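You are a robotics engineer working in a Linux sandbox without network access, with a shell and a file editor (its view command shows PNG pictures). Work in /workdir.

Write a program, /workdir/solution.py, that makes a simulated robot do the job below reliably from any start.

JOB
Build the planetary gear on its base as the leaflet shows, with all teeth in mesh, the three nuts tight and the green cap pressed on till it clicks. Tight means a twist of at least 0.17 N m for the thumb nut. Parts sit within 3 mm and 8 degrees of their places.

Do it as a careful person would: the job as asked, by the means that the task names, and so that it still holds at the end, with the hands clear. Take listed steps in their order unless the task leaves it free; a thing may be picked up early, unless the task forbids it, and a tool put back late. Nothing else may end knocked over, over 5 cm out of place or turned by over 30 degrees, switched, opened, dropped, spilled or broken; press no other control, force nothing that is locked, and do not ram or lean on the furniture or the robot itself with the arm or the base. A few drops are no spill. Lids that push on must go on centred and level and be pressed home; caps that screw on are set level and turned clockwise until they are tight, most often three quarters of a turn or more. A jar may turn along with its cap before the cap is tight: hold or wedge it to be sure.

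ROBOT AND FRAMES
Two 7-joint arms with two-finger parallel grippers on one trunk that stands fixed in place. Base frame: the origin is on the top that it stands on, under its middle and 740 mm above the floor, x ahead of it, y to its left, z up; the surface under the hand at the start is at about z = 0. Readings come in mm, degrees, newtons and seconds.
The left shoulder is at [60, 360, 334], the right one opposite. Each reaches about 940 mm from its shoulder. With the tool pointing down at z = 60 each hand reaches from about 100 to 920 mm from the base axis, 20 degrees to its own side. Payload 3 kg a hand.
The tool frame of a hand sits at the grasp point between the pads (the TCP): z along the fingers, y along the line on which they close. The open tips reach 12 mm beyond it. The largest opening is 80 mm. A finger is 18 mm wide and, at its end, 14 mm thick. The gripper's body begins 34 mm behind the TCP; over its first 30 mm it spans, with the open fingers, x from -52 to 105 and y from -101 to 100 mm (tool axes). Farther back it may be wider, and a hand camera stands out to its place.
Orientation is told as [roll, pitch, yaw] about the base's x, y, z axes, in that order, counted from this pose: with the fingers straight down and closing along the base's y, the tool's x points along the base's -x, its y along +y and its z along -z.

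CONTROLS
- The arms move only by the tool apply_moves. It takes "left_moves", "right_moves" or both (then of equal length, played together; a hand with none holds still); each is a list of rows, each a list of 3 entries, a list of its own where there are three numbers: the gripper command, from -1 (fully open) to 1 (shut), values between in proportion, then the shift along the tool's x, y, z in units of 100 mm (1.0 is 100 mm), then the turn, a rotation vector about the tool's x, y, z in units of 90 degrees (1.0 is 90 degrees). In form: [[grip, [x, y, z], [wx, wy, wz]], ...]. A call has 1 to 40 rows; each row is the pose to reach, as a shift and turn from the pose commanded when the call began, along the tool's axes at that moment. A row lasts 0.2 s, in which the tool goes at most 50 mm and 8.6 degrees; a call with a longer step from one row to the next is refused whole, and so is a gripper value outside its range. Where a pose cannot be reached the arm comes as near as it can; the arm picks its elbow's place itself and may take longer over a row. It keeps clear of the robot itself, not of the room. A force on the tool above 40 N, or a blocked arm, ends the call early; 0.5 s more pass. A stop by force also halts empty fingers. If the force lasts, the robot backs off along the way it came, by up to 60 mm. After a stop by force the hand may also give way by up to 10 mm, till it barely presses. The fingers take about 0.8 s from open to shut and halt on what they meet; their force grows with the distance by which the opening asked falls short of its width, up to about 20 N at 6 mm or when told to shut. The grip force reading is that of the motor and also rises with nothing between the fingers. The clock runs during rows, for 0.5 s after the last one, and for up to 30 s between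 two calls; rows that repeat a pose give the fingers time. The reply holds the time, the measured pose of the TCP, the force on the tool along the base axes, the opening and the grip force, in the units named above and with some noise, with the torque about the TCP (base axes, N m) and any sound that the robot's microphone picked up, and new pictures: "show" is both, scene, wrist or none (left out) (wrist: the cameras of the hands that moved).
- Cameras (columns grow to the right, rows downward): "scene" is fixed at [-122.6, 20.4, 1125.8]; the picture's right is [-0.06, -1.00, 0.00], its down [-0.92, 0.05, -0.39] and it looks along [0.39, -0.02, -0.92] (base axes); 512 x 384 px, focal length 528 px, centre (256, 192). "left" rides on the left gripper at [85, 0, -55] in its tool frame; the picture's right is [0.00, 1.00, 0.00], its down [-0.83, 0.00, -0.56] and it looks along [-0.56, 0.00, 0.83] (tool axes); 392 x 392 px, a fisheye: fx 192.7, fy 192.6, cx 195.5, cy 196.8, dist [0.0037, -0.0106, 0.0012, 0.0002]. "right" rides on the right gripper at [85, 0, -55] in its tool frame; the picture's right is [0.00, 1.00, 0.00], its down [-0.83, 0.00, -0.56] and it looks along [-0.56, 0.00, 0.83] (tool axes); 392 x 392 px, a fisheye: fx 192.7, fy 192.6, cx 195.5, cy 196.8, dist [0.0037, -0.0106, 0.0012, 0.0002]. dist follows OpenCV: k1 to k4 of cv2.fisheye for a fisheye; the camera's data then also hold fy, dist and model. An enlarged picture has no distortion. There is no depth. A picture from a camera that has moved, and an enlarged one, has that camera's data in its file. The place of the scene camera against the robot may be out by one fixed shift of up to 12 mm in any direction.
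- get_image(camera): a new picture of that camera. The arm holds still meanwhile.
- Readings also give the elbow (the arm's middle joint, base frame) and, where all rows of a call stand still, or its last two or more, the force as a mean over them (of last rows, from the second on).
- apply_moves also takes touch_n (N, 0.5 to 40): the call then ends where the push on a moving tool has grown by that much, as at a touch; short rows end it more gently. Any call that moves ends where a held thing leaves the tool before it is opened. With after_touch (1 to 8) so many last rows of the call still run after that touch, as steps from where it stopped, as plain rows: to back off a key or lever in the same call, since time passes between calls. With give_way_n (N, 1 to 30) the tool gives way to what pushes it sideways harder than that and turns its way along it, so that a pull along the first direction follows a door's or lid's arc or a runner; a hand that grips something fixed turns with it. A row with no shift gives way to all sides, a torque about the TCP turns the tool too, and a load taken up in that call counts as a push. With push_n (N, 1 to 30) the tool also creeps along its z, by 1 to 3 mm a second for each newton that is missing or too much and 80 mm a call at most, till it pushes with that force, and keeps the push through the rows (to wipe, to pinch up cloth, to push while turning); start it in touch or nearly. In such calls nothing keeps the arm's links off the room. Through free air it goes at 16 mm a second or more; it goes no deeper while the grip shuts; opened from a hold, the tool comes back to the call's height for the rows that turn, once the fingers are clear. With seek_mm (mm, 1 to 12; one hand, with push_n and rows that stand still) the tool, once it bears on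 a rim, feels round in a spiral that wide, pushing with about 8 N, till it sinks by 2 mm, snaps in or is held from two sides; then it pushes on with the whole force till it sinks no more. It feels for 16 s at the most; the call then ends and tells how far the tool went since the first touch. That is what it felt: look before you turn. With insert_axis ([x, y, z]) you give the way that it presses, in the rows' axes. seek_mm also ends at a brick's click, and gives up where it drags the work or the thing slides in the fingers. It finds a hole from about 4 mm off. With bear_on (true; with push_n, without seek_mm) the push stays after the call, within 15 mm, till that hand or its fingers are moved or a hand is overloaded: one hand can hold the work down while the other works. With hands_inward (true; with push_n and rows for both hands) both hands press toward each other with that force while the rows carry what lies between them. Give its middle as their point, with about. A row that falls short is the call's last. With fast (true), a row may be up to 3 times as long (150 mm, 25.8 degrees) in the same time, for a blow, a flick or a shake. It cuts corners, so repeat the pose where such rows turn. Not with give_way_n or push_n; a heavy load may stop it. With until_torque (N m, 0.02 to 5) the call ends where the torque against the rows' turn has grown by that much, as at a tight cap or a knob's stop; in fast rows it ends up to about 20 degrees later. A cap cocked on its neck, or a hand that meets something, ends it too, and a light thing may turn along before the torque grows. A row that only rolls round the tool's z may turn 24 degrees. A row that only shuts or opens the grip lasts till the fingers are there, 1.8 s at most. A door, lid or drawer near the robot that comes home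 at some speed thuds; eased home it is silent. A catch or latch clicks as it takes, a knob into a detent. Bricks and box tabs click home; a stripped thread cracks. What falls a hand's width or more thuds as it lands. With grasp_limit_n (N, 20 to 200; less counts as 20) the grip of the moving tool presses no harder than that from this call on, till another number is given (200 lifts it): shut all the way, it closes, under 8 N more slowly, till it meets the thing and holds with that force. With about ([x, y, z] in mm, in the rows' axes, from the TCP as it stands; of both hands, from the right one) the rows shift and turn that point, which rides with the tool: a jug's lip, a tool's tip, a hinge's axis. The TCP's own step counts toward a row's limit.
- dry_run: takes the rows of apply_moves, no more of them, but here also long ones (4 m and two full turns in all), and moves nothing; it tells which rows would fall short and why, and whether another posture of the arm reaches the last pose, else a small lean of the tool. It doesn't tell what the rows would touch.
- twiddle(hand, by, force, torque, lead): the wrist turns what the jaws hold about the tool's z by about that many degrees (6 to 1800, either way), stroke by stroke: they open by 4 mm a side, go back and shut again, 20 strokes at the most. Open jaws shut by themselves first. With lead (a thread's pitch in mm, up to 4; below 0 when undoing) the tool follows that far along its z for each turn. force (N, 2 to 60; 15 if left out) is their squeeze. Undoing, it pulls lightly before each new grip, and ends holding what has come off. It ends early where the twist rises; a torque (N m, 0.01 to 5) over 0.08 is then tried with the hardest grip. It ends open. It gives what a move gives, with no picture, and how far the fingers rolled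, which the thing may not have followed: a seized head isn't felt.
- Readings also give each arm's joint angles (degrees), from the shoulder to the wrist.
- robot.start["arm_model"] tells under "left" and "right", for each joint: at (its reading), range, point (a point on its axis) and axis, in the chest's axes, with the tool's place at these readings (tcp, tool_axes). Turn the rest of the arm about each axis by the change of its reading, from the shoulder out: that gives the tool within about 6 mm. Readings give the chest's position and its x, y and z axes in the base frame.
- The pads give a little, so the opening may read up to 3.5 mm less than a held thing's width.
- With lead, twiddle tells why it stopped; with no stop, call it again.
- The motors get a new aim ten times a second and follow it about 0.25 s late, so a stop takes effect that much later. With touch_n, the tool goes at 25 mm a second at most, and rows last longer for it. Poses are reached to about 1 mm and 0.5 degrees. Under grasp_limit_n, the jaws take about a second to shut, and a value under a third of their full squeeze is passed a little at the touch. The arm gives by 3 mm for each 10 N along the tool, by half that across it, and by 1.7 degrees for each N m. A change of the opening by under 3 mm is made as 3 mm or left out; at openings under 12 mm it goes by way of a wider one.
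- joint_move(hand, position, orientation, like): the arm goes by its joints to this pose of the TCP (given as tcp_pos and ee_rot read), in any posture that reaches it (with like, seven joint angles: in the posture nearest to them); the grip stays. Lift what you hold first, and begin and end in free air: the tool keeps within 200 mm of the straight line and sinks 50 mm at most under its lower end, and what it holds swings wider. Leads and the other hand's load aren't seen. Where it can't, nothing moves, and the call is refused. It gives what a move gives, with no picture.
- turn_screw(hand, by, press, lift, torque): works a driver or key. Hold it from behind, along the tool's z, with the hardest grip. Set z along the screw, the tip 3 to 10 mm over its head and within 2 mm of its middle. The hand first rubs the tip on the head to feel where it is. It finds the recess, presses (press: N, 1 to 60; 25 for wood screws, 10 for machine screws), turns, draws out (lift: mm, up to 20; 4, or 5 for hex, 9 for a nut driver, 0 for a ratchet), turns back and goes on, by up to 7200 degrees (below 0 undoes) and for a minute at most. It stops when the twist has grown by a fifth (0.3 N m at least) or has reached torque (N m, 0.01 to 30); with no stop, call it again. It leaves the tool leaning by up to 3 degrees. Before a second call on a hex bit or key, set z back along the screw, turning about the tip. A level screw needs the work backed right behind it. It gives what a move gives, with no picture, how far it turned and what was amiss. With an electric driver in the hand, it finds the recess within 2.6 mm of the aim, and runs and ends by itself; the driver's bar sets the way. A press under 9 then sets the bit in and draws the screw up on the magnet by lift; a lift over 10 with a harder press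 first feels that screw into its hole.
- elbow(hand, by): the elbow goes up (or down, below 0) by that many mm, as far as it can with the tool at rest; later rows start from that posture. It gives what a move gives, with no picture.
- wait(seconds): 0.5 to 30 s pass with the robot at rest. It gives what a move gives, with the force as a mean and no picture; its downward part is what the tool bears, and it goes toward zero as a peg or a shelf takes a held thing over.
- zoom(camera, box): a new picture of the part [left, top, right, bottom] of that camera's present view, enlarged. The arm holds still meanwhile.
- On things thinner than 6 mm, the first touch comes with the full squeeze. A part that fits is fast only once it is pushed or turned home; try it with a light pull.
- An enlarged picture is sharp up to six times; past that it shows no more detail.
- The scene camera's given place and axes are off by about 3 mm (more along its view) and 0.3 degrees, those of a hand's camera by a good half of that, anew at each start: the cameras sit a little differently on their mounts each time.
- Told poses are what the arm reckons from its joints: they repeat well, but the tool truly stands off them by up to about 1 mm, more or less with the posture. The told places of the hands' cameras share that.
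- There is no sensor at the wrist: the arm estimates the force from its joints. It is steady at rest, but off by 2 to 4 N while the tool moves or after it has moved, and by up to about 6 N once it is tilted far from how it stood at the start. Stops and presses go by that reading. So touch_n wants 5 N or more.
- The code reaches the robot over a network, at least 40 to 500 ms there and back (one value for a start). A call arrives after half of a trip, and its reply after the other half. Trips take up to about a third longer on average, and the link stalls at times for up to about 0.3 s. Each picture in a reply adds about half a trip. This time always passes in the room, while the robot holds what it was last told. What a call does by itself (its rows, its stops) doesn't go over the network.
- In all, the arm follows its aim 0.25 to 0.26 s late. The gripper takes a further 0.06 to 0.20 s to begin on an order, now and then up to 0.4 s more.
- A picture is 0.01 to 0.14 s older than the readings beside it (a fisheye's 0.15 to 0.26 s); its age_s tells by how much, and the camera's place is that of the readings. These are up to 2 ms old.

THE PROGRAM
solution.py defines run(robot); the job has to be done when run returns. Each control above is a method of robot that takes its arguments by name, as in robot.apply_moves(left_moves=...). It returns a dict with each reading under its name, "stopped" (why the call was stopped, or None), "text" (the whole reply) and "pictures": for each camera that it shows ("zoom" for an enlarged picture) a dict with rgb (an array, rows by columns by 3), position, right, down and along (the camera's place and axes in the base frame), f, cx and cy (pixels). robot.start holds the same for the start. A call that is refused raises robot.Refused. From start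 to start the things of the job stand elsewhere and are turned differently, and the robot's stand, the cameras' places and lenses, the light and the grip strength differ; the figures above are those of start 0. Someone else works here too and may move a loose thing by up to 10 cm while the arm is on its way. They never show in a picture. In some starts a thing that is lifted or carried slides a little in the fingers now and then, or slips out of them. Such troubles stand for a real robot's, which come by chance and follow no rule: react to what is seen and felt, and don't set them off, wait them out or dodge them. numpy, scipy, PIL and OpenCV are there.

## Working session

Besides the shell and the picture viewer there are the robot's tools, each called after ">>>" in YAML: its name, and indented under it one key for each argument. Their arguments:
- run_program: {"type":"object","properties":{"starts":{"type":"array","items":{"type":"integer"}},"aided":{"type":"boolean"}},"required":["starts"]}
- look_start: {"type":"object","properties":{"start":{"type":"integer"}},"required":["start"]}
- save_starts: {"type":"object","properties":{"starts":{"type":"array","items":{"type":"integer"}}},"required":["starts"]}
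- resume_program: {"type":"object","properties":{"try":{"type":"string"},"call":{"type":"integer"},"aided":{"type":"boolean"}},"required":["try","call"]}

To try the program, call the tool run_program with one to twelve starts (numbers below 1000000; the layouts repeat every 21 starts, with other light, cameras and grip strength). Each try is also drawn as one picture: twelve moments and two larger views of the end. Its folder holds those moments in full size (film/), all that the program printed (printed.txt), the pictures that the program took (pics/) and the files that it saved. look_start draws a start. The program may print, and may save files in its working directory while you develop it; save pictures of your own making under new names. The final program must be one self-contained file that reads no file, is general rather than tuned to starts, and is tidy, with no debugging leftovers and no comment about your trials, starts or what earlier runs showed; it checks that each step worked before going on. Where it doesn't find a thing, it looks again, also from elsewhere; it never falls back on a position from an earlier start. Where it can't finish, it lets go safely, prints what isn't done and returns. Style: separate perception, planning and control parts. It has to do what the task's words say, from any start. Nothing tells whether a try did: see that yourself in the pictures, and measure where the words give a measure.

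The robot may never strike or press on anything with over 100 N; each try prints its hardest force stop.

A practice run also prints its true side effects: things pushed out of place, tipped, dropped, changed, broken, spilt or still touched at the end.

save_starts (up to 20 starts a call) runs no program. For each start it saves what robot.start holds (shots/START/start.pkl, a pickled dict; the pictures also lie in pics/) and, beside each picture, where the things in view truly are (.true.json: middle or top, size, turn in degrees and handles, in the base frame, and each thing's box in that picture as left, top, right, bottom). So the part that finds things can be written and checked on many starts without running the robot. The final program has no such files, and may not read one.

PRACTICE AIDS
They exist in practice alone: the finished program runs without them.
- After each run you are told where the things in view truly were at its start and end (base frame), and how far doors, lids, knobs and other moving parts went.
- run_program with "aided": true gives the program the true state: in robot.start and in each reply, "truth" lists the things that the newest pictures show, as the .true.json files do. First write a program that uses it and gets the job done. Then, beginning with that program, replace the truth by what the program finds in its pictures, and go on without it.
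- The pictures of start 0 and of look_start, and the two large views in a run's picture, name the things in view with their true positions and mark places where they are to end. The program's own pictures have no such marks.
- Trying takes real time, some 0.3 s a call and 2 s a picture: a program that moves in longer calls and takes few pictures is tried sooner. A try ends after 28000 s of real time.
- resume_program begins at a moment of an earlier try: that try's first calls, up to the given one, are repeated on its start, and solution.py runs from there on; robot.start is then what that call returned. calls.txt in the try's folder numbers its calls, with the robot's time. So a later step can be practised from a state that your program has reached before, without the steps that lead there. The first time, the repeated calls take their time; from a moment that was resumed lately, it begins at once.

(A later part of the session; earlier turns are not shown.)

```bash
cd /workdir/dev; cat p4_plan.py p5_arm.py
```

```text
# =============================================================================
# Planning: the gear
# =============================================================================

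class Slot:
    """A part's place in the gear, in the base's frame.
    entry: height above its seat at which the part first meets others; on: the slot that centres it;
    meshes: (slot, ratio) pairs that tell how far it must turn when those are turned."""

    def __init__(self, name, kind, height, entry, yaw=0.0, offset=(0, 0, 0), on=None, meshes=()):
        self.name, self.kind, self.entry, self.on, self.meshes = name, kind, entry, on, meshes
        self.pose = Pose.upright(offset, yaw).raised(height)


def leaflet_steps():
    """The leaflet's steps; each is a list of slots that may be filled in any order."""
    steps, sun = [[Slot("bush", "bush", PLATE_TOP, 14.0)]], None
    for stage, level in ((1, PLATE_TOP), (2, PLATE_TOP + STAGE_HEIGHT)):
        carrier = Slot(f"carrier {stage}", "carrier", level + 9, 5.0, 60, on=sun, meshes=[(sun, 1)] if sun else [])
        ring = Slot(f"ring {stage}", "ring", level, POST_TOP - level)
        planets = [Slot(f"planet {stage}{letter}", "planet", level + 14.5, 16.5, angle + 15, polar(PIN_CIRCLE, angle),
                        carrier, [(carrier, -2)]) for letter, angle in zip("abc", (60, 180, 300))]
        sun = Slot(f"sun {stage}", "sun", level + 14, 10.0, on=carrier,
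                   meshes=[(carrier, 2)] + [(planet, -1 / 3) for planet in planets])
        steps += [[carrier], [ring], planets, [sun]]
    bridge = Slot("bridge", "bridge", 62.0, POST_TOP - 62.0)
    nuts = [Slot(f"nut {letter}", "nut", 77.0, POST_TOP - 77.0, offset=polar(POST_CIRCLE, angle))
            for letter, angle in zip("abc", (0, 120, 240))]
    wheel = Slot("wheel", "wheel", 71.0, 6.0, 30, on=sun, meshes=[(sun, 1)])
    return steps + [[bridge], nuts, [wheel], [Slot("cap", "cap", 93.7, 5.3, on=wheel)]]


class Table:
    """What is known of the things on the table."""

    BACKLASH = {"planet": 2.0, "sun": 2.0}

    def __init__(self, shoulders):
        self.columns = [Body(COLUMN, Pose.upright(p * [1, 1, 0])) for p in [*shoulders, np.zeros(3)]]
        self.base = self.leaflet = None
        self.loose, self.built = [], {}

    def things(self, but=None):
        """All that the hands must keep off."""
        known = [self.base, self.leaflet, *self.loose, *self.built.values()]
        return [body for body in known if body is not None and body is not but]

    def wanted(self):
        """How many parts of each kind are not built in yet."""
        return {kind: count - sum(slot.kind == kind for slot in self.built) for kind, count in COUNT.items()}

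    def turn_of(self, slot):
        """How far the slot's part is turned from where the leaflet has it."""
        return wrap(self.built[slot].pose.yaw - self.base.pose.yaw - slot.pose.yaw, PERIOD.get(slot.kind, 1e-9))

    def goal(self, slot):
        """Where the slot's part must go, given how the parts that it sits on and meshes with really lie."""
        pose = self.base.pose @ slot.pose
        position = pose.p
        if slot.on:
            support = self.built[slot.on].pose.p
            position = support + about_z(self.turn_of(slot.on)) @ (position - (self.base.pose @ slot.on.pose).p)
        turn = sum(ratio * self.turn_of(other) for other, ratio in slot.meshes)
        backlash = self.BACKLASH.get(slot.kind, 0.0)
        return Pose.upright(position, pose.yaw + turn - np.clip(turn, -backlash, backlash))

    def level(self, stand=None):
        """Sets the gear upright, at stand if given, with its parts at their known heights."""
        fitted = self.base.pose
        self.base.pose = stand or Pose.upright([*fitted.apply([0, 0, 40])[:2], fitted.p[2]], fitted.yaw)
        for slot, part in self.built.items():
            local = fitted.inverse() @ part.pose
            part.pose = self.base.pose @ Pose.upright([*local.p[:2], slot.pose.p[2]], local.yaw)


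# =============================================================================
# Planning: grips and routes
# =============================================================================

ROUND_GRIPS = {    # width, height of the finger tips above the part's foot
    "bush": (28.0, 2.2), "planet": (18.0, 12.3), "sun": (24.0, 12.0), "nut": (24.5, 5.0), "wheel": (51.8, 17.5),
    "cap": (21.6, 7.5)}
GRIP_ROOM, RELEASE_ROOM = 15.0, 7.0    # how much wider than a part the fingers open


class Grip:
    """The tool's pose in a part's frame, and the width of what the fingers hold."""

    def __init__(self, place, yaw, width, tips, lean=0.0, by_corner=False):
        turn = about_z(yaw) @ rotation([0, lean, 0]) @ DOWN
        tip = turn @ [-9.0 * by_corner, 0, TIP]
        self.pose, self.width, self.lean = Pose(turn, place + tips * UPRIGHT - tip), width, lean

    def opening(self, room):
        return min(80.0, self.width + room)


def building_grips(kind):
    """Grips by which a part can be put into the gear."""
    if kind == "carrier":    # across two of its pins
        return [Grip(polar(PIN_CIRCLE / 2, a), a + flip, 70.4, 11.0) for a in (60, 180, 300) for flip in (0, 180)]
    if kind == "ring":       # by its wall, between the lugs
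        return [Grip(polar(59.2, a), a + flip, 13.5, 15.0 - lean / 6, lean)
                for a in range(5, 360, 10) if 20 < a % 120 < 100 for flip in (90, 270) for lean in (0, 10, 20, 30)]
    if kind == "bridge":     # across an arm, near the middle
        return [Grip(polar(34.0, a), a + flip, 16.1, 9.0) for a in (0, 120, 240) for flip in (0, 180)]
    if kind == "sun":        # by two flats of its hexagon
        return [Grip(np.zeros(3), a, 15.0, 20.8) for a in range(30, 360, 60)]
    return [Grip(np.zeros(3), a, *ROUND_GRIPS[kind]) for a in range(0, 360, 10)]


def leaning_grips(kind):
    """Grips for a part that lies too near the arm's foot, or the gear, for an upright hand."""
    if kind not in ROUND_GRIPS:
        return []
    return [Grip(np.zeros(3), yaw, *ROUND_GRIPS[kind], lean, by_corner=True)
            for lean in (12, 20, 28, 36, 44, 51, 57) for yaw in range(0, 360, 10)]


def surface_of(bodies):
    return np.vstack([body.surface for body in bodies] + [np.zeros((0, 3))])


def load_box(part, tool):
    local = tool.inverse().apply(part.surface)
    return np.r_[local[:, 0].min(), local[:, 0].max(), local[:, 1].min(), local[:, 1].max(), local[:, 2].max() + 12]


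def lowest(tool, boxes):
    return tool.apply(np.vstack([boxes[:, [i, j, 4]] for i in (0, 1) for j in (2, 3)]))[:, 2].min()


def clearance(tool, boxes, points, upward=1.0):
    """Least gap from the hand's boxes to the points and the table; gaps along the tool count upward times."""
    local = (points - tool.p) @ tool.R
    x, y, z = local[(np.abs(local[:, :2]).max(1, initial=0) < 190) & (local[:, 2] < boxes[:, 4].max() + 30)].T[..., None]
    gaps = np.max([boxes[:, 0] - x, x - boxes[:, 1], boxes[:, 2] - y, y - boxes[:, 3], upward * (z - boxes[:, 4])], 0)
    return float(gaps.min(initial=upward * lowest(tool, boxes)))


class Reach:
    """Where an arm works well, in polar terms around its shoulder."""

    def __init__(self, shoulder):
        self.shoulder, self.sign = shoulder * [1, 1, 0], np.sign(shoulder[1])

    def split(self, tool):
        """Distance and bearing from the shoulder, height, the wrist's turn, and the tool's lean (3 numbers)."""
        offset, upright = tool.p - self.shoulder, Pose(tool.R @ DOWN, tool.p)
        wrist = wrap(upright.yaw - bearing(offset) + 45 * self.sign) - 45 * self.sign
        lean = Rotation.from_matrix(about_z(-upright.yaw) @ upright.R).as_rotvec(degrees=True)
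        return np.r_[norm(offset[:2]), bearing(offset), offset[2], wrist, lean]

    def join(self, terms):
        distance, heading, height, wrist = terms[:4]
        return Pose(about_z(heading + wrist) @ rotation(terms[4:]) @ DOWN,
                    self.shoulder + polar(distance, heading) + height * UPRIGHT)

    def strain(self, tool):
        """How awkward the pose is for the arm; infinite where it is out of reach."""
        distance, heading, _, wrist = self.split(tool)[:4]
        outward, sideways, up = about_z(-heading) @ -tool.R[:, 2]
        inward, aside = math.degrees(math.atan2(outward, up)), math.degrees(math.asin(sideways))
        spare = inward - np.interp(distance, [110, 140, 180, 230, 275, 330, 500], [56, 48, 30, 15, 0, -18, -45])
        stretch = distance + 250 * outward
        off_trunk = np.interp(distance, [520, 680], [78, 68]) + self.sign * heading
        roll = -self.sign * wrist
        if spare < 0 or stretch > 740 or off_trunk < 0 or abs(aside) > 30 or not -100 < roll < 185:
            return math.inf
        return (max(0.0, 18 - spare) / 5 + max(0.0, stretch - 520) / 50 + max(0.0, 15 - off_trunk) / 5
                + ((roll - 15) / 110) ** 2 + math.hypot(inward, 1.5 * aside) / 8)

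    def between(self, start, goal, step, turn):
        """Terms of poses from start to goal, round the shoulder, about step (mm) and turn (degrees) apart."""
        first, last = self.split(start), self.split(goal)
        count = max(start.apart(goal)[0] / step, max(abs(last - first)[3], start.apart(goal)[1]) / turn)
        return np.linspace(first, last, 2 + int(count))

    def route(self, start, goal, boxes, points):
        """Legs from start to goal: up, round the shoulder as low as is safe, and down."""
        terms, heights = self.between(start, goal, 20, 8), []
        for row in terms:
            tool = self.join(row)
            tool = tool.raised(max(0.0, 30 - lowest(tool, boxes)))
            while clearance(tool, boxes, points) < 14 and tool.p[2] < 330:
                tool = tool.raised(4.0)
            heights.append(tool.p[2])
        heights = np.max([np.pad(heights, 1, "edge")[k:k + len(heights)] for k in range(3)], axis=0)
        terms[:, 2] = np.minimum(np.maximum.accumulate(heights), np.maximum.accumulate(heights[::-1])[::-1])
        across = [self.join(row) for row in terms]
        return [[across[0]], across[1:], [goal]]


class Plan:
    """Take part with grip, by the arm on side, and put it at goal: into slot, or else down on the table."""

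    def __init__(self, cost, side, part, grip, goal, slot=None):
        self.cost, self.side, self.part, self.grip, self.goal, self.slot = cost, side, part, grip, goal, slot
        self.grasp, self.release = part.pose @ grip.pose, goal @ grip.pose


class Planner:
    """Finds ways to fill slots, the easiest first."""

    def __init__(self, table, reaches):
        self.table, self.reaches = table, reaches

    def effort(self, side, tool, opening, points, least):
        """Cost of having the hand there: the arm's strain, and more the tighter the room is."""
        strain = self.reaches[side].strain(tool)
        if strain == math.inf:
            return strain
        room = clearance(tool, hand_boxes(opening), points, upward=4.0)
        return strain + 25 / min(room, 20) if room >= least else math.inf

    def obstacles(self, around, but=None):
        points = surface_of(self.table.things(but) + self.table.columns)
        return points[np.linalg.norm(points[:, :2] - around[:2], axis=1) < 280]

    def pickups(self, side, part, grips, instead=None):
        points = self.obstacles(part.pose.p, but=instead or part)
        costs = [self.effort(side, part.pose @ grip.pose, grip.opening(GRIP_ROOM), points, 3.0) for grip in grips]
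        return [(cost, grip) for cost, grip in zip(costs, grips) if cost < math.inf]

    def seatings(self, side, slots, grips):
        """For each grip, the (cost, goal, slot) at which the hand can let go of the part."""
        points = self.obstacles(self.table.base.pose.p)
        known, found = {}, {grip: [] for grip in grips}
        for slot in slots:
            goal = self.table.goal(slot)
            for turn, grip in itertools.product(range(0, 360, PERIOD.get(slot.kind, 10)), grips):
                turned = goal.turned(turn)
                tool = turned @ grip.pose
                key = (slot, *np.round(np.r_[tool.p, 50 * tool.R[:, 0]], 1))
                if key not in known:
                    known[key] = self.effort(side, tool, grip.opening(RELEASE_ROOM), points, 3.0)
                if known[key] < math.inf:
                    found[grip].append((known[key], turned, slot))
        return found

    def direct(self, slots, parts, sides):
        """Plans that take one of the parts straight to one of the slots."""
        grips, plans = building_grips(slots[0].kind), []
        for side in sides:
            seatings = self.seatings(side, slots, grips)
            for part in parts:
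                for cost, grip in self.pickups(side, part, grips):
                    options = [(more + abs(wrap(goal.yaw - part.pose.yaw)) / 200, goal, slot)
                               for more, goal, slot in seatings[grip]]
                    for more, goal, slot in sorted(options, key=lambda option: option[0])[:3]:
                        plans.append(Plan(cost + more, side, part, grip, goal, slot))
        return sorted(plans, key=lambda plan: plan.cost)

    def free_spots(self, part):
        """Places on the table with room for the part and the fingers around it."""
        middle = self.table.base.pose.p[1]
        spots = np.array(list(itertools.product(np.arange(200, 580, 20.0), middle + np.arange(-520, 521, 20.0), [0.0])))
        points = surface_of(self.table.things(but=part) + self.table.columns)[::5, :2]
        room = part.shape.radius + 28
        return [spot for spot in spots if np.linalg.norm(points - spot[:2], axis=1).min() > room]

    def relays(self, slots, parts, sides):
        """Plans that set a part down where an arm can take it to one of the slots."""
        grips, plans = building_grips(slots[0].kind), []
        usable = {side: [grip for grip, seats in self.seatings(side, slots, grips).items() if seats]
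                  for side in self.reaches}
        for part, side in itertools.product(parts, sides):
            shoulder = self.reaches[side].shoulder
            pickups = self.pickups(side, part, grips + leaning_grips(part.kind))
            pickups = sorted(pickups, key=lambda pickup: pickup[0])[:12]
            spots = [spot for spot in self.free_spots(part) if pickups and 310 < norm(spot - shoulder) < 640
                     and any(usable[taker] and 320 < norm(spot - reach.shoulder) < 620
                             for taker, reach in self.reaches.items())]
            enough = len(plans) + 20
            for spot in sorted(spots, key=lambda spot: norm(spot - part.pose.p))[:60]:
                swing = bearing(spot - shoulder) - bearing(part.pose.p - shoulder)
                moved = Part(part.kind, Pose.upright(spot, part.pose.yaw + swing))
                onward = [cost for taker in self.reaches for cost, _ in self.pickups(taker, moved, usable[taker], part)]
                if onward:
                    down = {grip: cost for cost, grip in self.pickups(side, moved, [g for _, g in pickups], part)}
                    plans += [Plan(cost + (down[grip] + min(onward)) / 3, side, part, grip, moved.pose)
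                              for cost, grip in pickups if grip in down]
                if len(plans) >= enough:
                    break
        return sorted(plans, key=lambda plan: plan.cost)


# =============================================================================
# Control
# =============================================================================

class Trouble(Exception):
    """A step did not go as planned."""


def tool_pose(reply, side):
    turn = Rotation.from_euler("xyz", reply[f"{side}_ee_rot"], degrees=True).as_matrix()
    return Pose(turn @ DOWN, reply[f"{side}_tcp_pos"])


def camera_pose(picture):
    axes = np.array([picture["right"], picture["down"], picture["along"]]).T
    return Pose(Rotation.from_matrix(axes).as_matrix(), picture["position"])


def paced(waypoints, step, turn):
    """Poses along the waypoints, at most step (mm) and turn (degrees) apart, that start and end gently."""
    efforts = [max(np.divide(a.apart(b), (step, turn))) for a, b in zip(waypoints, waypoints[1:])]
    marks = np.r_[0.0, np.cumsum(efforts)]
    if marks[-1] < 0.01:
        return []
    count = math.ceil(marks[-1]) + (2 if step > 8 else 0)
    strides = np.minimum(1.0, np.minimum(np.arange(1, count + 1), np.arange(count, 0, -1)) / (3 if step > 8 else 1))
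    places = np.interp(np.cumsum(strides) / strides.sum() * marks[-1], marks, np.arange(len(marks)))
    index = np.minimum(places.astype(int), len(efforts) - 1)
    return [waypoints[i].toward(waypoints[i + 1], place - i) for i, place in zip(index, places)]


class Camera:
    """A hand's camera. Its place on the hand is calibrated on the open finger pads."""

    def __init__(self, robot, side):
        self.robot, self.side = robot, side
        self.sample = robot.start["pictures"][side]
        told = tool_pose(robot.start, side).inverse() @ camera_pose(self.sample)
        pads = Body(PadOutline(), Pose.upright(np.zeros(3)))
        view = View(self.sample, told)
        search(view, [pads], [], grid(0.7, *5.0 * np.eye(3)), [np.eye(3)], 0.4)
        refine(view, [Freedom([pads], [3, 3, 3, 0, 0, 0], pads.pose)], reaches=(1.0, 0.8, 0.6, 0.6))
        self.mount = told.shifted(-pads.pose.p)

    def look(self, tool, points=None):
        """A picture with the tool at that pose, enlarged around the points if given."""
        box = None if points is None else self.box_around(tool, points)
        if box is None:
            picture = self.robot.get_image(camera=self.side)["pictures"][self.side]
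        else:
            picture = self.robot.zoom(camera=self.side, box=box)["pictures"]["zoom"]
        return View(picture, tool @ self.mount)

    def box_around(self, tool, points):
        """The part of the fisheye picture whose enlargement shows the points; None if they fill too much of it."""
        view = View(self.sample, tool @ self.mount)
        local = view.pose.inverse().apply(points)
        slopes = local[:, :2] / np.maximum(local[:, 2:], 1.0)
        middle, half = (slopes.min(0) + slopes.max(0)) / 2, max(np.ptp(slopes, axis=0).max() / 2, 0.2)
        if half > 0.85:
            return None
        corners = middle + half * np.array([[-1, -1], [1, -1], [-1, 1], [1, 1]])
        (a, b, c, d) = view.project(view.pose.apply(np.c_[corners, np.ones(4)]))
        box = [max(a[0], c[0]), max(a[1], b[1]), min(b[0], d[0]), min(c[1], d[1])]
        return [int(edge) for edge in np.clip(np.round(box), 0, view.rgb.shape[0])]


class Arm:
    """An arm with its gripper. aim is the pose last commanded, tool the pose last measured."""

    def __init__(self, robot, side):
        self.robot, self.side = robot, side
        self.camera = Camera(robot, side)
        self.model = robot.start["arm_model"][side]
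        self.reach = Reach(np.array(robot.start["chest position"]) + self.model["point"][0])
        self.grip, self.heard = -1.0, ""
        self.read(robot.start)
        self.aim = self.tool

    def read(self, reply):
        self.tool, self.opening = tool_pose(reply, self.side), reply[f"{self.side}_opening"]
        self.joints = reply[f"{self.side}_joint angles"]
        self.heard += str(reply.get("heard", ""))
        return reply["stopped"]

    def rows(self, poses):
        rows, turn = [], np.zeros(3)
        for step in (self.aim.inverse() @ pose for pose in poses):
            short = Rotation.from_matrix(step.R).as_rotvec(degrees=True)
            turn = min(short, short - 360 * short / max(norm(short), 1e-9), key=lambda way: norm(way - turn))
            rows.append([self.grip, (step.p / 100).tolist(), (turn / 90).tolist()])
        return {f"{self.side}_moves": rows}

    def play(self, poses, most=160, **options):
        """Goes through the poses, turning by at most so many degrees a call; returns why it was stopped, or None."""
        while poses:
            count = next((n for n, pose in enumerate(poses) if n == 40 or self.aim.apart(pose)[1] > most), len(poses))
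            try:
                stopped = self.read(self.robot.apply_moves(**self.rows(poses[:count]), **options))
            except self.robot.Refused as refusal:
                raise Trouble(f"a move was refused: {refusal}") from None
            self.aim, poses = poses[count - 1], poses[count:]
            if stopped or self.aim.apart(self.tool)[0] > 8:
                self.aim = self.tool
                return stopped or "fell short"
        return None

    def travel(self, legs, step=44.0, turn=7.8, rest=0):
        """Goes along the legs through free air, and then rests for that many rows."""
        poses, start = [], self.aim
        for leg in legs:
            poses += paced([start] + leg, step, turn)
            start = leg[-1]
        stopped = self.play(poses + [start] * rest)
        if stopped:
            raise Trouble(f"the {self.side} arm was stopped: {stopped}")

    def glide(self, goal, step=6.0):
        """A short, slow move through free air; the next move makes up for a part of its error."""
        self.travel([[goal]], step, step / 2)
        self.aim = self.aim.toward(self.tool, 0.4)

    def feel(self, goal, step, force=8.0):
        """Moves toward the goal until the tool meets something; returns whether it did."""
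        start, way = self.aim, goal.p - self.aim.p
        if not self.play(paced([start, goal], step, 2.0), touch_n=force):
            return False
        self.aim = start.toward(goal, (self.tool.p - start.p) @ way / (way @ way))
        return True

    def seek(self, width, force):
        """Feels round in a spiral for the way in."""
        self.play([self.aim] * 2, push_n=force, seek_mm=width)
        self.aim = self.tool

    def press(self, force):
        """Pushes along the tool with that force, and comes away again."""
        self.play([self.aim] * 15, push_n=force)
        self.play(paced([self.aim, self.aim.shifted(-30 * self.aim.R[:, 2])], 10.0, 1.0))
        self.aim = self.tool

    def reaches(self, poses):
        """Whether the arm could go through the poses."""
        way = [self.reach.join(terms) for start, goal in zip([self.aim] + poses, poses)
               for terms in self.reach.between(start, goal, 120, 40)[1:]]
        return "fall short" not in self.robot.dry_run(**self.rows(way))["text"]

    def open_to(self, opening):
        self.grip = 1 - opening / 40
        self.play([self.aim])

    def shut(self):
        self.grip = 1.0
        self.play([self.aim, self.aim])

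    def holds(self, width):
        return width - 4.5 < self.opening < width + 2.5

    def look(self, points=None):
        return self.camera.look(self.tool, points)

    def fingers(self):
        return finger_body(self.tool, self.opening)

    def roll_room(self):
        """How far the wrist can roll the tool back (below 0) and on about its z."""
        sense = np.sign(np.dot(self.model["axis"][6], self.model["tool_axes"][2]))
        return np.sort(sense * (np.array(self.model["range"][6]) - self.joints[6])) + [14, -14]

    def roll(self, angle, pace=23.0, sink=0.0, **options):
        """Sets the fingers, sinks, and rolls about the tool's z by pace degrees a row; returns why it was stopped."""
        start = self.aim.shifted(sink * self.aim.R[:, 2])
        angles = np.linspace(0, angle, math.ceil(abs(angle) / pace) + 1)
        return self.play([self.aim] + [start @ Pose.upright(np.zeros(3), angle) for angle in angles], 360, **options)
```

```bash
cd /workdir/dev; cat p6_job.py
```

```text
# =============================================================================
# The job
# =============================================================================

def overlook(x, y, z, lean=20.0, yaw=0.0):
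    """A tool pose from which the hand's camera looks down at the table."""
    return Pose(about_z(yaw) @ rotation([0, lean, 0]) @ DOWN, [x, y, z])


def spread(points, margin):
    """The points, shifted by margin to each side."""
    return np.vstack([points + polar(margin, angle) for angle in range(0, 360, 45)])


class Job:
    SIGN = {"left": 1, "right": -1}
    TRIES = 5
    NUT_PITCH, NUT_TORQUE = 1.0, 0.17
    NUT_RUN = 6.5 * 360    # a nut is down after six turns

    def __init__(self, robot):
        self.arms = {side: Arm(robot, side) for side in self.SIGN}
        self.table = Table([arm.reach.shoulder for arm in self.arms.values()])
        self.planner = Planner(self.table, {side: arm.reach for side, arm in self.arms.items()})
        self.steps = leaflet_steps()
        self.parked, self.doubts = set(), []
        self.stand = None   # the base's pose as last seen from above
        self.held = None    # (arm, part, grip, the part's pose in the tool's frame)

    # --- getting about ---

    def go(self, arm, goal):
        """Takes the hand, with what it holds, to the goal on a safe route."""
        boxes, load = hand_boxes(max(arm.opening, 40 * (1 - arm.grip))), None
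        if self.held and self.held[0] is arm:
            _, load, _, in_tool = self.held
            load.pose = arm.aim @ in_tool
            boxes = np.vstack([boxes, load_box(load, arm.aim)])
        self.parked.discard(arm.side)
        arm.travel(arm.reach.route(arm.aim, goal, boxes, surface_of(self.table.things(but=load))), rest=1)

    def park(self, arm):
        if arm.side not in self.parked:
            if arm.aim.p[2] < 200:
                self.go(arm, arm.aim.raised(200 - arm.aim.p[2]))
            self.go(arm, arm.reach.join([400, 45 * self.SIGN[arm.side], 300, 0, 0, 0, 0]))
            self.parked.add(arm.side)

    def use(self, side):
        """The arm on that side, with the other one out of its way."""
        for arm in self.arms.values():
            if arm.side != side:
                self.park(arm)
        return self.arms[side]

    # --- looking for things ---

    def overhead(self, arm):
        return Overhead(arm.look(), self.table.columns + [arm.fingers()])

    def survey(self):
        """Finds the base, the leaflet and all loose parts; looks from more places while some are missing."""
        table, overheads = self.table, []
        for arm in sorted(self.arms.values(), key=lambda arm: self.SIGN[arm.side] * arm.aim.p[1]):
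            arm.grip = -1.0
            if not table.leaflet:
                self.go(arm, arm.aim.raised(max(0.0, 330 - arm.aim.p[2])))
            self.go(arm, overlook(430, 300 * self.SIGN[arm.side], 330))
        overheads += [self.overhead(arm) for arm in self.arms.values()]
        for side, viewpoint in self.more_viewpoints():
            table.base = table.base or find_base(overheads)
            table.leaflet = table.leaflet or find_leaflet(overheads)
            if table.base and table.leaflet:
                table.loose = find_parts(overheads, table.base, [table.leaflet, *table.built.values()], table.wanted())
                if len(table.loose) == sum(table.wanted().values()):
                    return
            if viewpoint is not None:
                arm = self.use(side)
                self.go(arm, viewpoint)
                overheads.append(self.overhead(arm))
        if not table.base:
            raise Trouble("the base is not to be seen")

    def more_viewpoints(self):
        middle = self.table.base.pose.p[1] if self.table.base else 0.0
        for x, aside, z in ((430, 120, 210), (450, 420, 220), (380, 60, 260)):
            for side, sign in self.SIGN.items():
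                yield side, overlook(x, middle + sign * aside, z)
        yield None, None

    def sight(self, arm, plan):
        """Takes a close look at a loose part, from as nearly straight above it as there is room for."""
        part, points = plan.part, surface_of(self.table.things() + self.table.columns)
        hover = self.hover(plan)
        for shift in (85, 65, 45, 25) if plan.grip.lean == 0 else ():
            pose = hover.shifted(-shift * hover.R[:, 0]).raised(15)
            if arm.reach.strain(pose) < 8 and clearance(pose, hand_boxes(80), points) > 18 and arm.reaches([pose]):
                hover = pose
                break
        self.go(arm, hover)
        others = [arm.fingers(), self.table.base] + [p for p in self.table.loose if p is not part]
        if locate_loose(arm.look(spread(part.surface, 14)), part, others) < 0.5:
            raise Trouble(f"the {part.kind} is not where it was")

    def inspect(self, arm):
        """Looks at the whole gear from above; returns the supports of its parts."""
        table = self.table
        poses = [Pose(about_z(yaw) @ DOWN, table.base.pose.p + polar(45, yaw) + 150 * UPRIGHT) for yaw in range(0, 360, 10)]
        poses.sort(key=lambda pose: arm.reach.strain(pose) + abs(arm.reach.split(pose) - arm.reach.split(arm.aim))[3] / 60)
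        self.go(arm, next((pose for pose in poses[:18:3] if arm.reaches([pose])), poses[0]))
        table.level(self.stand)
        view = arm.look(spread(table.base.pose.p + 35 * UPRIGHT, 88))
        support = locate_gear(view, table.base, table.built.values(), self.blockers(arm), 2.5 if self.stand else 7.0)
        table.level()
        self.stand = table.base.pose.raised(BASE_FEET - table.base.pose.p[2])
        return support

    def carried(self):
        arm, part, _, in_tool = self.held
        part.pose = arm.tool @ in_tool
        return part

    def blockers(self, arm):
        """What may hide the gear from the arm's camera."""
        if self.held:
            self.carried()
        return [arm.fingers()] + [part for part in self.table.loose if norm(part.pose.p - self.table.base.pose.p) < 220]

    # --- taking and placing ---

    def choose(self, slots, parts, sides, near=None):
        """The easiest plan that the arm can really follow: straight into the gear, or else by way of the table."""
        for find in (self.planner.direct, self.planner.relays):
            plans, refused = find(slots, parts, sides), []
            if near:
                plans.sort(key=lambda plan: plan.cost + near.apart(plan.grasp)[1] / 15)
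            for plan in plans:
                if len(refused) == 14:
                    break
                if any(pose.apart(bad)[0] < 20 and pose.apart(bad)[1] < 7 and side == plan.side
                       for side, bad in refused for pose in (plan.grasp, plan.release)):
                    continue
                arm = self.use(plan.side)
                if not arm.reaches([self.hover(plan), plan.grasp, plan.grasp.raised(40)]):
                    refused.append((plan.side, plan.grasp))
                elif not arm.reaches([self.hover(plan), plan.release.raised(60), plan.release]):
                    refused.append((plan.side, plan.release))
                else:
                    return plan
        return None

    @staticmethod
    def hover(plan):
        return plan.grasp.shifted(-(85 if plan.part.shape.radius > 60 else 50) * plan.grasp.R[:, 2])

    def fetch(self, slots):
        """Picks up a part for one of the slots; returns the plan for it."""
        kind = slots[0].kind
        for _ in range(4):
            plan = self.choose(slots, [part for part in self.table.loose if part.kind == kind], self.arms)
            if not plan:
                raise Trouble(f"no {kind} is within reach")
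            arm = self.use(plan.side)
            arm.grip = 1 - plan.grip.opening(GRIP_ROOM) / 40
            self.sight(arm, plan)
            plan = self.choose(slots, [plan.part], [arm.side], near=arm.aim)
            if plan:
                self.grasp(arm, plan)
                return plan
        raise Trouble(f"there is no room to grip a {kind}")

    def grasp(self, arm, plan):
        part, grip = plan.part, plan.grip
        arm.grip = 1 - grip.opening(GRIP_ROOM) / 40
        above = plan.grasp.shifted(-(part.shape.height + 8) * plan.grasp.R[:, 2])
        self.go(arm, above.shifted(-10 * above.R[:, 2]))
        arm.glide(above)
        if arm.feel(plan.grasp, 5.0) and arm.tool.apart(plan.grasp)[0] > 1.5:
            raise Trouble(f"the fingers met something above the {part.kind}")
        arm.shut()
        if not arm.holds(grip.width):
            raise Trouble(f"the fingers missed the {part.kind}")
        in_tool = arm.tool.inverse() @ part.pose
        self.held = (arm, part, grip, in_tool.shifted([0, grip.pose.inverse().p[1] - in_tool.p[1], 0]))

    def let_go(self, rise):
        arm, _, grip, _ = self.held
        arm.open_to(grip.opening(RELEASE_ROOM))
        self.held = None
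        arm.travel([[arm.aim.shifted(-rise * arm.aim.R[:, 2])]], 16.0)

    def check_hold(self):
        arm, part, grip, _ = self.held
        if not arm.holds(grip.width):
            raise Trouble(f"the {part.kind} slipped out of the fingers")

    def set_down(self, goal):
        """Puts the held part down on the table."""
        arm, part, _, in_tool = self.held
        release = goal @ in_tool.inverse()
        self.go(arm, release.raised(30))
        self.check_hold()
        arm.feel(release.raised(-1.0), 4.0, 6.0)
        if arm.tool.p[2] > release.p[2] + 7:
            raise Trouble(f"something is in the way under the {part.kind}")
        part.pose = goal
        self.let_go(45.0)

    def line_up(self, plan):
        """Looks at the held part over its slot; returns the tool's pose with the part seated."""
        arm, part, grip, in_tool = self.held
        table = self.table
        table.level(self.stand)
        goal = self.turned_like(plan)
        over = (goal @ in_tool.inverse()).raised(plan.slot.entry + (12 if part.shape.radius > 60 else 16))
        if norm((over.p - arm.aim.p)[:2]) > 6:
            self.go(arm, over.raised(5))
        arm.glide(over)
        self.check_hold()
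        view = arm.look(np.vstack([spread(self.carried().surface, 7), spread(goal.p, 32)]))
        blockers = self.blockers(arm)
        support, slid = locate_held(view, part, arm.tool, [arm.fingers()])
        if support < 0.4:
            raise Trouble(f"the {part.kind} sits askew in the fingers")
        locate_gear(view, table.base, table.built.values(), blockers)
        table.level()
        seen = arm.tool.inverse() @ part.pose
        if slid:
            self.held = (arm, part, grip, seen)
        return self.turned_like(plan) @ seen.inverse(), seen

    def turned_like(self, plan):
        """The slot's goal as now known, turned to the like position that the plan has chosen."""
        goal = self.table.goal(plan.slot)
        turn = plan.goal.yaw - goal.yaw
        return goal.turned(turn - wrap(turn, PERIOD.get(plan.slot.kind, 1e-9)))

    def lower(self, arm, seat, entry):
        """Lowers the held part toward its seat; returns how far short of it the part stopped."""
        arm.glide(seat.raised(entry + 6))
        arm.glide(seat.raised(entry + 2), 2.0)
        depth = min(entry, 5.0)
        if arm.feel(seat.raised(entry - depth), 1.2, 5.0):
            if arm.tool.p[2] > seat.p[2] + max(entry - 3.5, 2.6) and self.held[1].kind in ("bush", "ring", "carrier", "bridge"):
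                arm.seek(2.5, 4.0)
        elif entry > depth:
            arm.feel(seat.raised(0.5), 4.0)
        return arm.tool.p[2] - seat.p[2]

    def insert(self, plan):
        """Seats the held part in its slot."""
        arm, slot = self.arms[plan.side], plan.slot
        for nudge in (0.0, 0.0, 1.0, -1.0):
            seat, seen = self.line_up(plan)
            seat = seat.shifted(nudge * seat.R[:, 0])
            for turn in (0, 20, -20) if slot.kind == "wheel" else (0,):
                short = self.lower(arm, seat.turned(turn), slot.entry)
                self.check_hold()
                if short < {"nut": slot.entry + 1.5, "cap": slot.entry - 2}.get(slot.kind, 2.6):
                    return seen
                arm.glide(arm.aim.raised(6))
        raise Trouble(f"the {slot.name} does not go into its place")

    def square_up(self, arm, slot, seen):
        """Turns the seated carrier, and the gears under it, to where the leaflet shows it."""
        seated = arm.tool @ seen
        turn = wrap((self.table.base.pose @ slot.pose).yaw - seated.yaw, PERIOD["carrier"])
        if abs(turn) > 1.5:
            arm.glide(arm.aim.turned(turn, seated.p), 3.0)

    def screw(self, arm, angle, floor):
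        """Turns the nut between the fingers clockwise, with a new grip whenever the wrist runs out of room.
        The tool follows the nut down as far as floor."""
        for _ in range(14):
            stroke, arm.grip = max(0.0, min(angle, arm.roll_room()[1])), 1.0
            if not arm.roll(stroke):
                angle -= stroke
            self.check_hold()
            arm.grip = 1 - self.held[2].opening(RELEASE_ROOM) / 40
            sink = min(self.NUT_PITCH * stroke / 360, arm.aim.p[2] - floor)
            arm.roll(max(arm.roll_room()[0], -angle - 80), sink=sink)
            if angle < 1:
                return

    def tighten(self, arm, slot, seen):
        """Screws the held nut down till the fingers slide on it; checks its height, and the twist that it resists."""
        table, angle = self.table, self.NUT_RUN
        floor = (table.goal(slot) @ seen.inverse()).p[2] + 0.5
        bridge = next(part for part in table.built.values() if part.kind == "bridge")
        for _ in range(3):
            self.screw(arm, angle, floor)
            arm.grip = 1.0
            resists = arm.roll(70.0, 5.0, until_torque=self.NUT_TORQUE)
            self.check_hold()
            table.level(self.stand)
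            view = arm.look(spread(table.goal(slot).p, 30))
            locate_gear(view, table.base, table.built.values(), self.blockers(arm))
            table.level()
            gap = height_of_nut(view, self.carried(), bridge, [arm.fingers()])
            if resists and gap < 2.0:
                return
            angle = 360 * max(gap, 1.0) / self.NUT_PITCH
        self.doubts.append(f"{slot.name} is not screwed down" if gap >= 2.0 else f"{slot.name} may not be tight")

    def press_home(self, arm, cap):
        """Presses on the cap with the shut fingers until it clicks."""
        arm.grip = 1.0
        yaw = Pose(arm.aim.R @ DOWN, arm.aim.p).yaw
        above = Pose(about_z(yaw) @ DOWN, cap.pose.p).raised(cap.shape.height + TIP + 10)
        arm.glide(above.raised(12))
        for _ in range(3):
            arm.glide(above)
            arm.feel(above.raised(-12), 2.0, 6.0)
            arm.press(29.0)
            if "snap" in arm.heard or "click" in arm.heard:
                return
        self.doubts.append("the cap was not heard to click")

    def fill(self, slots):
        """Fills one of the slots, or brings a part for them within reach."""
        plan = self.fetch(slots)
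        if not plan.slot:
            self.set_down(plan.goal)
            return
        arm, part, slot = self.arms[plan.side], plan.part, plan.slot
        arm.heard = ""
        seen = self.insert(plan)
        if slot.kind == "carrier":
            self.square_up(arm, slot, seen)
        if slot.kind == "nut":
            self.tighten(arm, slot, seen)
        seated = arm.tool @ seen
        part.pose = Pose.upright([*seated.p[:2], self.table.goal(slot).p[2]], seated.yaw)
        self.table.loose.remove(part)
        self.table.built[slot] = part
        self.let_go(28.0)
        if slot.kind == "cap":
            self.press_home(arm, part)
        if slot.kind != "nut" and self.inspect(arm)[part] < 0.4:
            print(f"the {slot.name} looks out of place")

    def put_away(self):
        """Sets what the fingers still hold down on a free spot, and takes the hands up."""
        if self.held and self.held[0].holds(self.held[2].width):
            arm, part, grip, in_tool = self.held
            pose, shoulder = arm.aim @ in_tool, arm.reach.shoulder
            points = self.planner.obstacles(pose.p, but=part)
            goals = [Pose.upright(spot, pose.yaw + bearing(spot - shoulder) - bearing(pose.p - shoulder))
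                     for spot in self.planner.free_spots(part) if 330 < norm(spot - shoulder) < 560]
            goals.sort(key=lambda goal: norm(goal.p - pose.p) + 100 * (norm((goal.p - pose.p)[:2]) < 50))
            self.set_down(next((goal for goal in goals if self.planner.effort(
                arm.side, goal @ in_tool.inverse(), grip.opening(RELEASE_ROOM), points, 3.0) < math.inf), goals[0]))
        self.held = None
        for arm in self.arms.values():
            if arm.aim.p[2] < 190:
                arm.open_to(min(80.0, arm.opening + RELEASE_ROOM))
                self.go(arm, arm.aim.raised(200 - arm.aim.p[2]))

    def recover(self):
        """Frees the hands and looks at everything anew."""
        self.put_away()
        self.survey()

    def build(self):
        for step in self.steps:
            troubles, upset = 0, False
            while slots := [slot for slot in step if slot not in self.table.built]:
                try:
                    if upset:
                        self.recover()
                    upset = False
                    if not self.stand:
                        self.inspect(self.use("left" if self.table.base.pose.p[1] > -30 else "right"))
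                    self.fill(slots)
                except Trouble as trouble:
                    print(f"Trouble: {trouble}.")
                    troubles, upset = troubles + 1, True
                    if troubles == self.TRIES:
                        raise

    def withdraw(self):
        for action in [self.put_away] + [partial(self.park, arm) for arm in self.arms.values()]:
            try:
                action()
            except Trouble as trouble:
                print(f"Trouble while withdrawing: {trouble}.")


def run(robot):
    job = Job(robot)
    try:
        job.survey()
        job.build()
    except Trouble as trouble:
        missing = [slot.name for step in job.steps for slot in step if slot not in job.table.built]
        job.doubts.append(f"stopped because {trouble}; not built in: {', '.join(missing)}")
    job.withdraw()
    print("Not done: " + "; ".join(job.doubts) + "." if job.doubts else "The gear is built.")
```

```bash
cd /workdir/dev; cat dbg.py build.py lg.sh env.py ed.py mont.py
```

```text
# ---- development wrapper ----
import pickle as _pk, traceback as _tb, time as _time
np.set_printoptions(precision=2, suppress=True, linewidth=170)
_LOG = open('log.txt', 'w', buffering=1)
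_S = {'n': 0, 't': 0.0, 'k': 0, 'job': None}
def _log(*a): print(f"[{_S['n']} {_S['t']:.0f}]", *a, file=_LOG)
_print = print
def print(*a, **k):
    if 'file' in k: return _print(*a, **k)
    _print(f"[{_S['n']} {_S['t']:.0f}]", *a); _print('PRINT', *a, file=_LOG)
class _Proxy:
    def __init__(s, r): s._r = r; s.start = r.start; s.Refused = r.Refused
    def __getattr__(s, name):
        f = getattr(s._r, name)
        def call(**kw):
            _S['n'] += 1
            r = f(**kw)
            if r.get('time'): _S['t'] = r['time']
            side = kw.get('hand') or ('left' if 'left_moves' in kw else 'right' if 'right_moves' in kw else None)
            o = {k: v for k, v in kw.items() if not k.endswith('_moves')}
            if name == 'dry_run':
                if 'fall short' in r['text']: _log('  dry', side, r['text'][:260].replace('\n', ' '))
            elif side:
                extra = [l for l in r['text'].split('\n') if not l.startswith(('left_', 'right_', 'time', 'chest', 'left joints', 'right joints', 'stopped'))]
                _log(' ', name[:5], side[0], len(kw.get(side + '_moves', [])), o or '', r[side + '_tcp_pos'], r[side + '_ee_rot'], 'F', r[side + '_ft_force'], 'T', r[side + '_torque'], 'o', r[side + '_opening'], 'q', [round(q) for q in r[side + '_joint angles']], (r['stopped'] or '')[:70 if 'touch_n' in kw else 200], ' | '.join(extra)[:400])
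            else: _log(' ', name, o)
            return r
        return call
def _P(p): return (p.R.copy(), p.p.copy())
def _pose_text(p): return f"{p.p} yaw {p.yaw:.1f} tilt {p.tilt:.1f}"
def _kind(b): return getattr(b, 'kind', None)
def _shot(name, view, before, bodies, others):
    _S['k'] += 1
    tag = f"L{_S['n']:04d}_{name}"
    pic = dict(rgb=view.rgb, f=view.focal[0], fy=view.focal[1], cx=view.centre[0] + .5, cy=view.centre[1] + .5, dist=view.distortion, model='fisheye' if view.distortion is not None else None)
    _pk.dump(dict(pic=pic, pose=_P(view.pose), before=before, after=[(b.kind, _P(b.pose)) for b in bodies], fingers=_S.get('fingers')), open(tag + '.pkl', 'wb'))
    k = 2
    im = cv2.resize((255 * (view.rgb / 255.) ** .75).astype(np.uint8), None, fx=k, fy=k, interpolation=cv2.INTER_CUBIC)
    for i, b in enumerate(bodies):
        for x, y in view.project(b.pose.apply(visible_edges(view, b, list(bodies) + list(others))[0])):
            cv2.circle(im, (int(((x + .5) * k - .5) * 8), int(((y + .5) * k - .5) * 8)), 7, ((0, 255, 0), (255, 0, 255), (0, 255, 255))[i % 3], -1, cv2.LINE_AA, 3)
    cv2.putText(im, tag, (5, 22), 0, .7, (255, 255, 255), 2)
    cv2.imwrite(tag + '.jpg', im[..., ::-1], [cv2.IMWRITE_JPEG_QUALITY, 88])
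def _wrap(cls, name):
    def deco(g):
        f = getattr(cls, name)
        setattr(cls, name, lambda *a, **k: g(f, *a, **k))
    return deco
@_wrap(Camera, 'look')
def _(f, self, *a, **k):
    view = f(self, *a, **k); _S['view'] = view; arm = _S['job'].arms[self.side]
    _S['fingers'] = (_P(arm.tool), arm.opening)
    return view
@_wrap(Job, 'overhead')
def _(f, self, arm):
    r = f(self, arm); _shot('survey', _S['view'], [], [], []); return r
@_wrap(Job, 'survey')
def _(f, self):
    f(self); t = self.table
    _log('SURVEY base', _pose_text(t.base.pose), 'leaflet', t.leaflet and t.leaflet.pose.p, [(p.kind, p.pose.p[:2].round().tolist(), round(p.pose.yaw)) for p in t.loose])
_ll = locate_loose
def locate_loose(view, part, others, *a, **k):
    before = [(b.kind, _P(b.pose)) for b in [part] + [o for o in others if _kind(o)]]; old = part.pose
    r = _ll(view, part, others, *a, **k)
    _log('SIGHT', part.kind, f'support {r:.2f}', _pose_text(part.pose), 'moved', part.pose.p - old.p)
    _shot('sight_' + part.kind, view, before, [part], others); return r
_lh = locate_held
def locate_held(view, part, tool, others):
    old = tool.inverse() @ part.pose; _S['heldbefore'] = (part.kind, _P(part.pose))
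    r = _lh(view, part, tool, others); d = tool.inverse() @ part.pose
    _log('   HELD', part.kind, f'{r[0]:.2f}', 'SLID' if r[1] else '', 'shift', d.p - old.p, 'turn', Rotation.from_matrix(d.R @ old.R.T).as_rotvec(degrees=True))
    _S['heldpart'] = part
    return r
_lg = locate_gear
def locate_gear(view, base, built, others, *a, **k):
    t = _S['job'].table; bodies = [base] + list(built); old = {b: b.pose for b in bodies}; t0 = _time.process_time()
    support = _lg(view, base, built, others, *a, **k); part = _S.pop('heldpart', None)
    _log('GEAR', f'cpu {_time.process_time() - t0:.1f} base {support[base]:.2f}', base.pose.p, f'yaw {base.pose.yaw:.2f} tilt {base.pose.tilt:.2f}', 'moved', base.pose.p - old[base].p)
    text = []
    for slot, p in t.built.items():
        if support[p] > 0:
            loc = (base.pose.inverse() @ p.pose).p - slot.pose.p
            text.append(f"{slot.name.replace('planet ', 'p')} {support[p]:.2f} ({loc[0]:.1f},{loc[1]:.1f}) {t.turn_of(slot):.1f}")
    if text: _log('      ', ' | '.join(text))
    before = [(b.kind, _P(old[b])) for b in bodies] + ([_S['heldbefore']] if part else [])
    _shot(('held_' + part.kind) if part else 'check', view, before, bodies + ([part] if part else []), others)
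    return support
@_wrap(Job, 'choose')
def _(f, self, *a, **k):
    p = f(self, *a, **k)
    if p:
        R = self.arms[p.side].reach
        _log('PLAN', p.slot.name if p.slot else 'relay ' + p.part.kind, p.side, f'cost {p.cost:.1f} lean {p.grip.lean}', p.grasp.p, R.split(p.grasp)[:4].round(), '->', p.release.p, R.split(p.release)[:4].round())
    else: _log('PLAN none')
    return p
@_wrap(Job, 'lower')
def _(f, self, arm, seat, *a, **k):
    _log('SEAT', seat.p, Rotation.from_matrix(seat.R @ DOWN).as_euler('xyz', degrees=True))
    r = f(self, arm, seat, *a, **k); _log('LOWER short', np.round(r, 2), 'off', arm.tool.p - seat.p); return r
def _dump(job):
    t = job.table
    held = job.held and (job.held[0].side, t.loose.index(job.held[1]), (_P(job.held[2].pose), job.held[2].width, job.held[2].lean), _P(job.held[3]))
    _pk.dump(dict(n=_S['n'], arms={s: dict(aim=_P(a.aim), tool=_P(a.tool), grip=a.grip, opening=a.opening, model=a.model, joints=a.joints, mount=_P(a.camera.mount), sample=dict(a.camera.sample), shoulder=a.reach.shoulder) for s, a in job.arms.items()},
                  base=_P(t.base.pose), leaflet=t.leaflet and _P(t.leaflet.pose), loose=[(p.kind, _P(p.pose)) for p in t.loose], built={s.name: _P(p.pose) for s, p in t.built.items()}, parked=job.parked, stands={'a': _P(job.stand)}, held=held),
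             open(f"S{_S['n']:04d}.pkl", 'wb'))
@_wrap(Job, 'fill')
def _(f, self, slots):
    _dump(self); _log('=== FILL', [s.name for s in slots])
    if STOP_AT and slots[0].name.startswith(STOP_AT): raise SystemExit
    f(self, slots)
def _restore(robot, path):
    d = _pk.load(open(path, 'rb')); job = Job.__new__(Job); job.arms = {}; _S['n'] = d['n']
    for s, a in d['arms'].items():
        arm = job.arms[s] = Arm.__new__(Arm); cam = arm.camera = Camera.__new__(Camera)
        arm.robot = cam.robot = robot; arm.side = cam.side = s
        arm.aim, arm.tool, arm.grip, arm.opening, arm.reach = Pose(*a['aim']), Pose(*a['tool']), a['grip'], a['opening'], Reach(a['shoulder'])
        cam.mount, cam.sample = Pose(*a['mount']), a['sample']
        arm.model = a.get('model') or _pk.load(open('/workdir/shots/9/start.pkl', 'rb'))['arm_model'][s]; arm.joints = robot.start[s + '_joint angles']; arm.heard = ''
    _A = Arm; globals()['Arm'] = lambda r, s: job.arms[s]
    job.__init__(robot); globals()['Arm'] = _A
    t = job.table; t.base = Part('base', Pose(*d['base'])); t.leaflet = Body(LEAFLET, Pose(*d['leaflet']))
    t.loose = [Part(k, Pose(*p)) for k, p in d['loose']]
    names = {s.name: s for step in job.steps for s in step}
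    t.built = {names[n]: Part(names[n].kind, Pose(*p)) for n, p in d['built'].items()}
    job.parked, job.stand = d['parked'], Pose(*list(d['stands'].values())[0]); job.stand.p[2] = 2.0
    return job
@_wrap(Job, '__init__')
def _(f, self, robot):
    _S['job'] = self; f(self, robot)
    _log('MOUNT', {s: a.camera.mount.p for s, a in self.arms.items()})
_run = run
def run(robot):
    robot = _Proxy(robot)
    try:
        if RESUME:
            job = _restore(robot, RESUME)
            if 'experiment' in globals(): experiment(job, robot)
            else: job.build(); job.withdraw()
        else: _run(robot)
    except SystemExit: print('stopped for practice')
    except Exception: print(_tb.format_exc())
import sys,glob,argparse
ap=argparse.ArgumentParser(); ap.add_argument('--final',action='store_true'); ap.add_argument('--resume'); ap.add_argument('--stop'); ap.add_argument('--extra'); a=ap.parse_args()
s=''.join(open(f).read() for f in sorted(glob.glob('/workdir/dev/p[0-9]*.py')))
if not a.final:
    s+=f'\nRESUME={a.resume!r}\nSTOP_AT={a.stop!r}\n'+open('/workdir/dev/dbg.py').read()
    if a.extra: s+=open(a.extra).read()
compile(s,'solution.py','exec'); open('/workdir/solution.py','w').write(s); print(len(s.splitlines()),'lines')
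#!/bin/bash
# brief log: lg.sh run [from] [to]
f=$(ls -d /workdir/runs/$1*)/log.txt
awk -v a=${2:-0} -v b=${3:-99999} '{n=substr($1,2)+0; if ($1=="PRINT"||(n>=a&&n<=b)) print}' $f | grep -E "${4:-FILL|PLAN|SIGHT|HELD|GEAR|SEAT|LOWER|PRINT|stopped|push_n|twidd|dry |\|}" | cut -c1-${5:-260}
import os,pickle,glob,time,sys
for f in sorted(glob.glob('/workdir/dev/p[0-9]*.py')): exec(compile(open(f).read(),f,'exec'))
from PIL import Image
def sheet(ims,cols,name='m1'):
    h=max(i.shape[0] for i in ims); w=max(i.shape[1] for i in ims)
    rows=-(-len(ims)//cols); S=np.zeros((rows*h,cols*w,3),np.uint8)
    for k,i in enumerate(ims): S[k//cols*h:k//cols*h+i.shape[0],k%cols*w:k%cols*w+i.shape[1]]=i if i.ndim==3 else i[...,None]
    Image.fromarray(S).save(f'/workdir/pics/{name}.png')
def campose(p):
    M=np.array([p['right'],p['down'],p['along']]).T; u,_,v=np.linalg.svd(M); return Pose(u@v,p['position'])
def overlay(v,items,k=2,gamma=.7):
    im=cv2.resize((255*(v.rgb/255.)**gamma).astype(np.uint8),None,fx=k,fy=k,interpolation=cv2.INTER_CUBIC)
    for px,col in items:
        for x,y in px: cv2.circle(im,(int(((x+.5)*k-.5)*8),int(((y+.5)*k-.5)*8)),6,col,-1,cv2.LINE_AA,3)
    return im
def draw(v,bodies,others=(),k=1,cols=((0,255,0),(255,0,255),(0,255,255))):
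    return overlay(v,[(v.project(b.pose.apply(visible_edges(v,b,list(bodies)+list(others))[0])),cols[i%len(cols)]) for i,b in enumerate(bodies)],k)
np.set_printoptions(precision=2,suppress=True,linewidth=150)
SH={'left':np.array([60,360,334.]),'right':np.array([60,-360,334.])}
def load_state(path):
    d=pickle.load(open(path,'rb')); T=Table(SH.values()); steps=leaflet_steps()
    T.base=Part('base',Pose(*d['base'])); T.leaflet=Body(LEAFLET,Pose(*d['leaflet'])); T.loose=[Part(k,Pose(*p)) for k,p in d['loose']]
    names={s.name:s for st in steps for s in st}
    T.built={names[n]:Part(names[n].kind,Pose(*p)) for n,p in d['built'].items()}
    return T,Planner(T,{k:Reach(v) for k,v in SH.items()}),names,steps
def sub(f,a,b):
    s=open('/workdir/dev/'+f).read(); assert s.count(a)==1,(f,a,s.count(a)); open('/workdir/dev/'+f,'w').write(s.replace(a,b))
import sys,glob,cv2,numpy as np
# usage: mont.py run pattern... -> pics/m1.png
run=glob.glob(f'/workdir/runs/{sys.argv[1]}*')[0]
cols=int(sys.argv[2]); fs=[f for p in sys.argv[3:] for f in sorted(glob.glob(f'{run}/L*{p}*.jpg'))]
size=min(784,1568//cols)
ims=[cv2.resize(cv2.imread(f),(size,size),interpolation=cv2.INTER_AREA) for f in fs]
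while len(ims)%cols: ims.append(ims[0]*0)
cv2.imwrite('/workdir/pics/m1.png',np.vstack([np.hstack(ims[i:i+cols]) for i in range(0,len(ims),cols)]))
```

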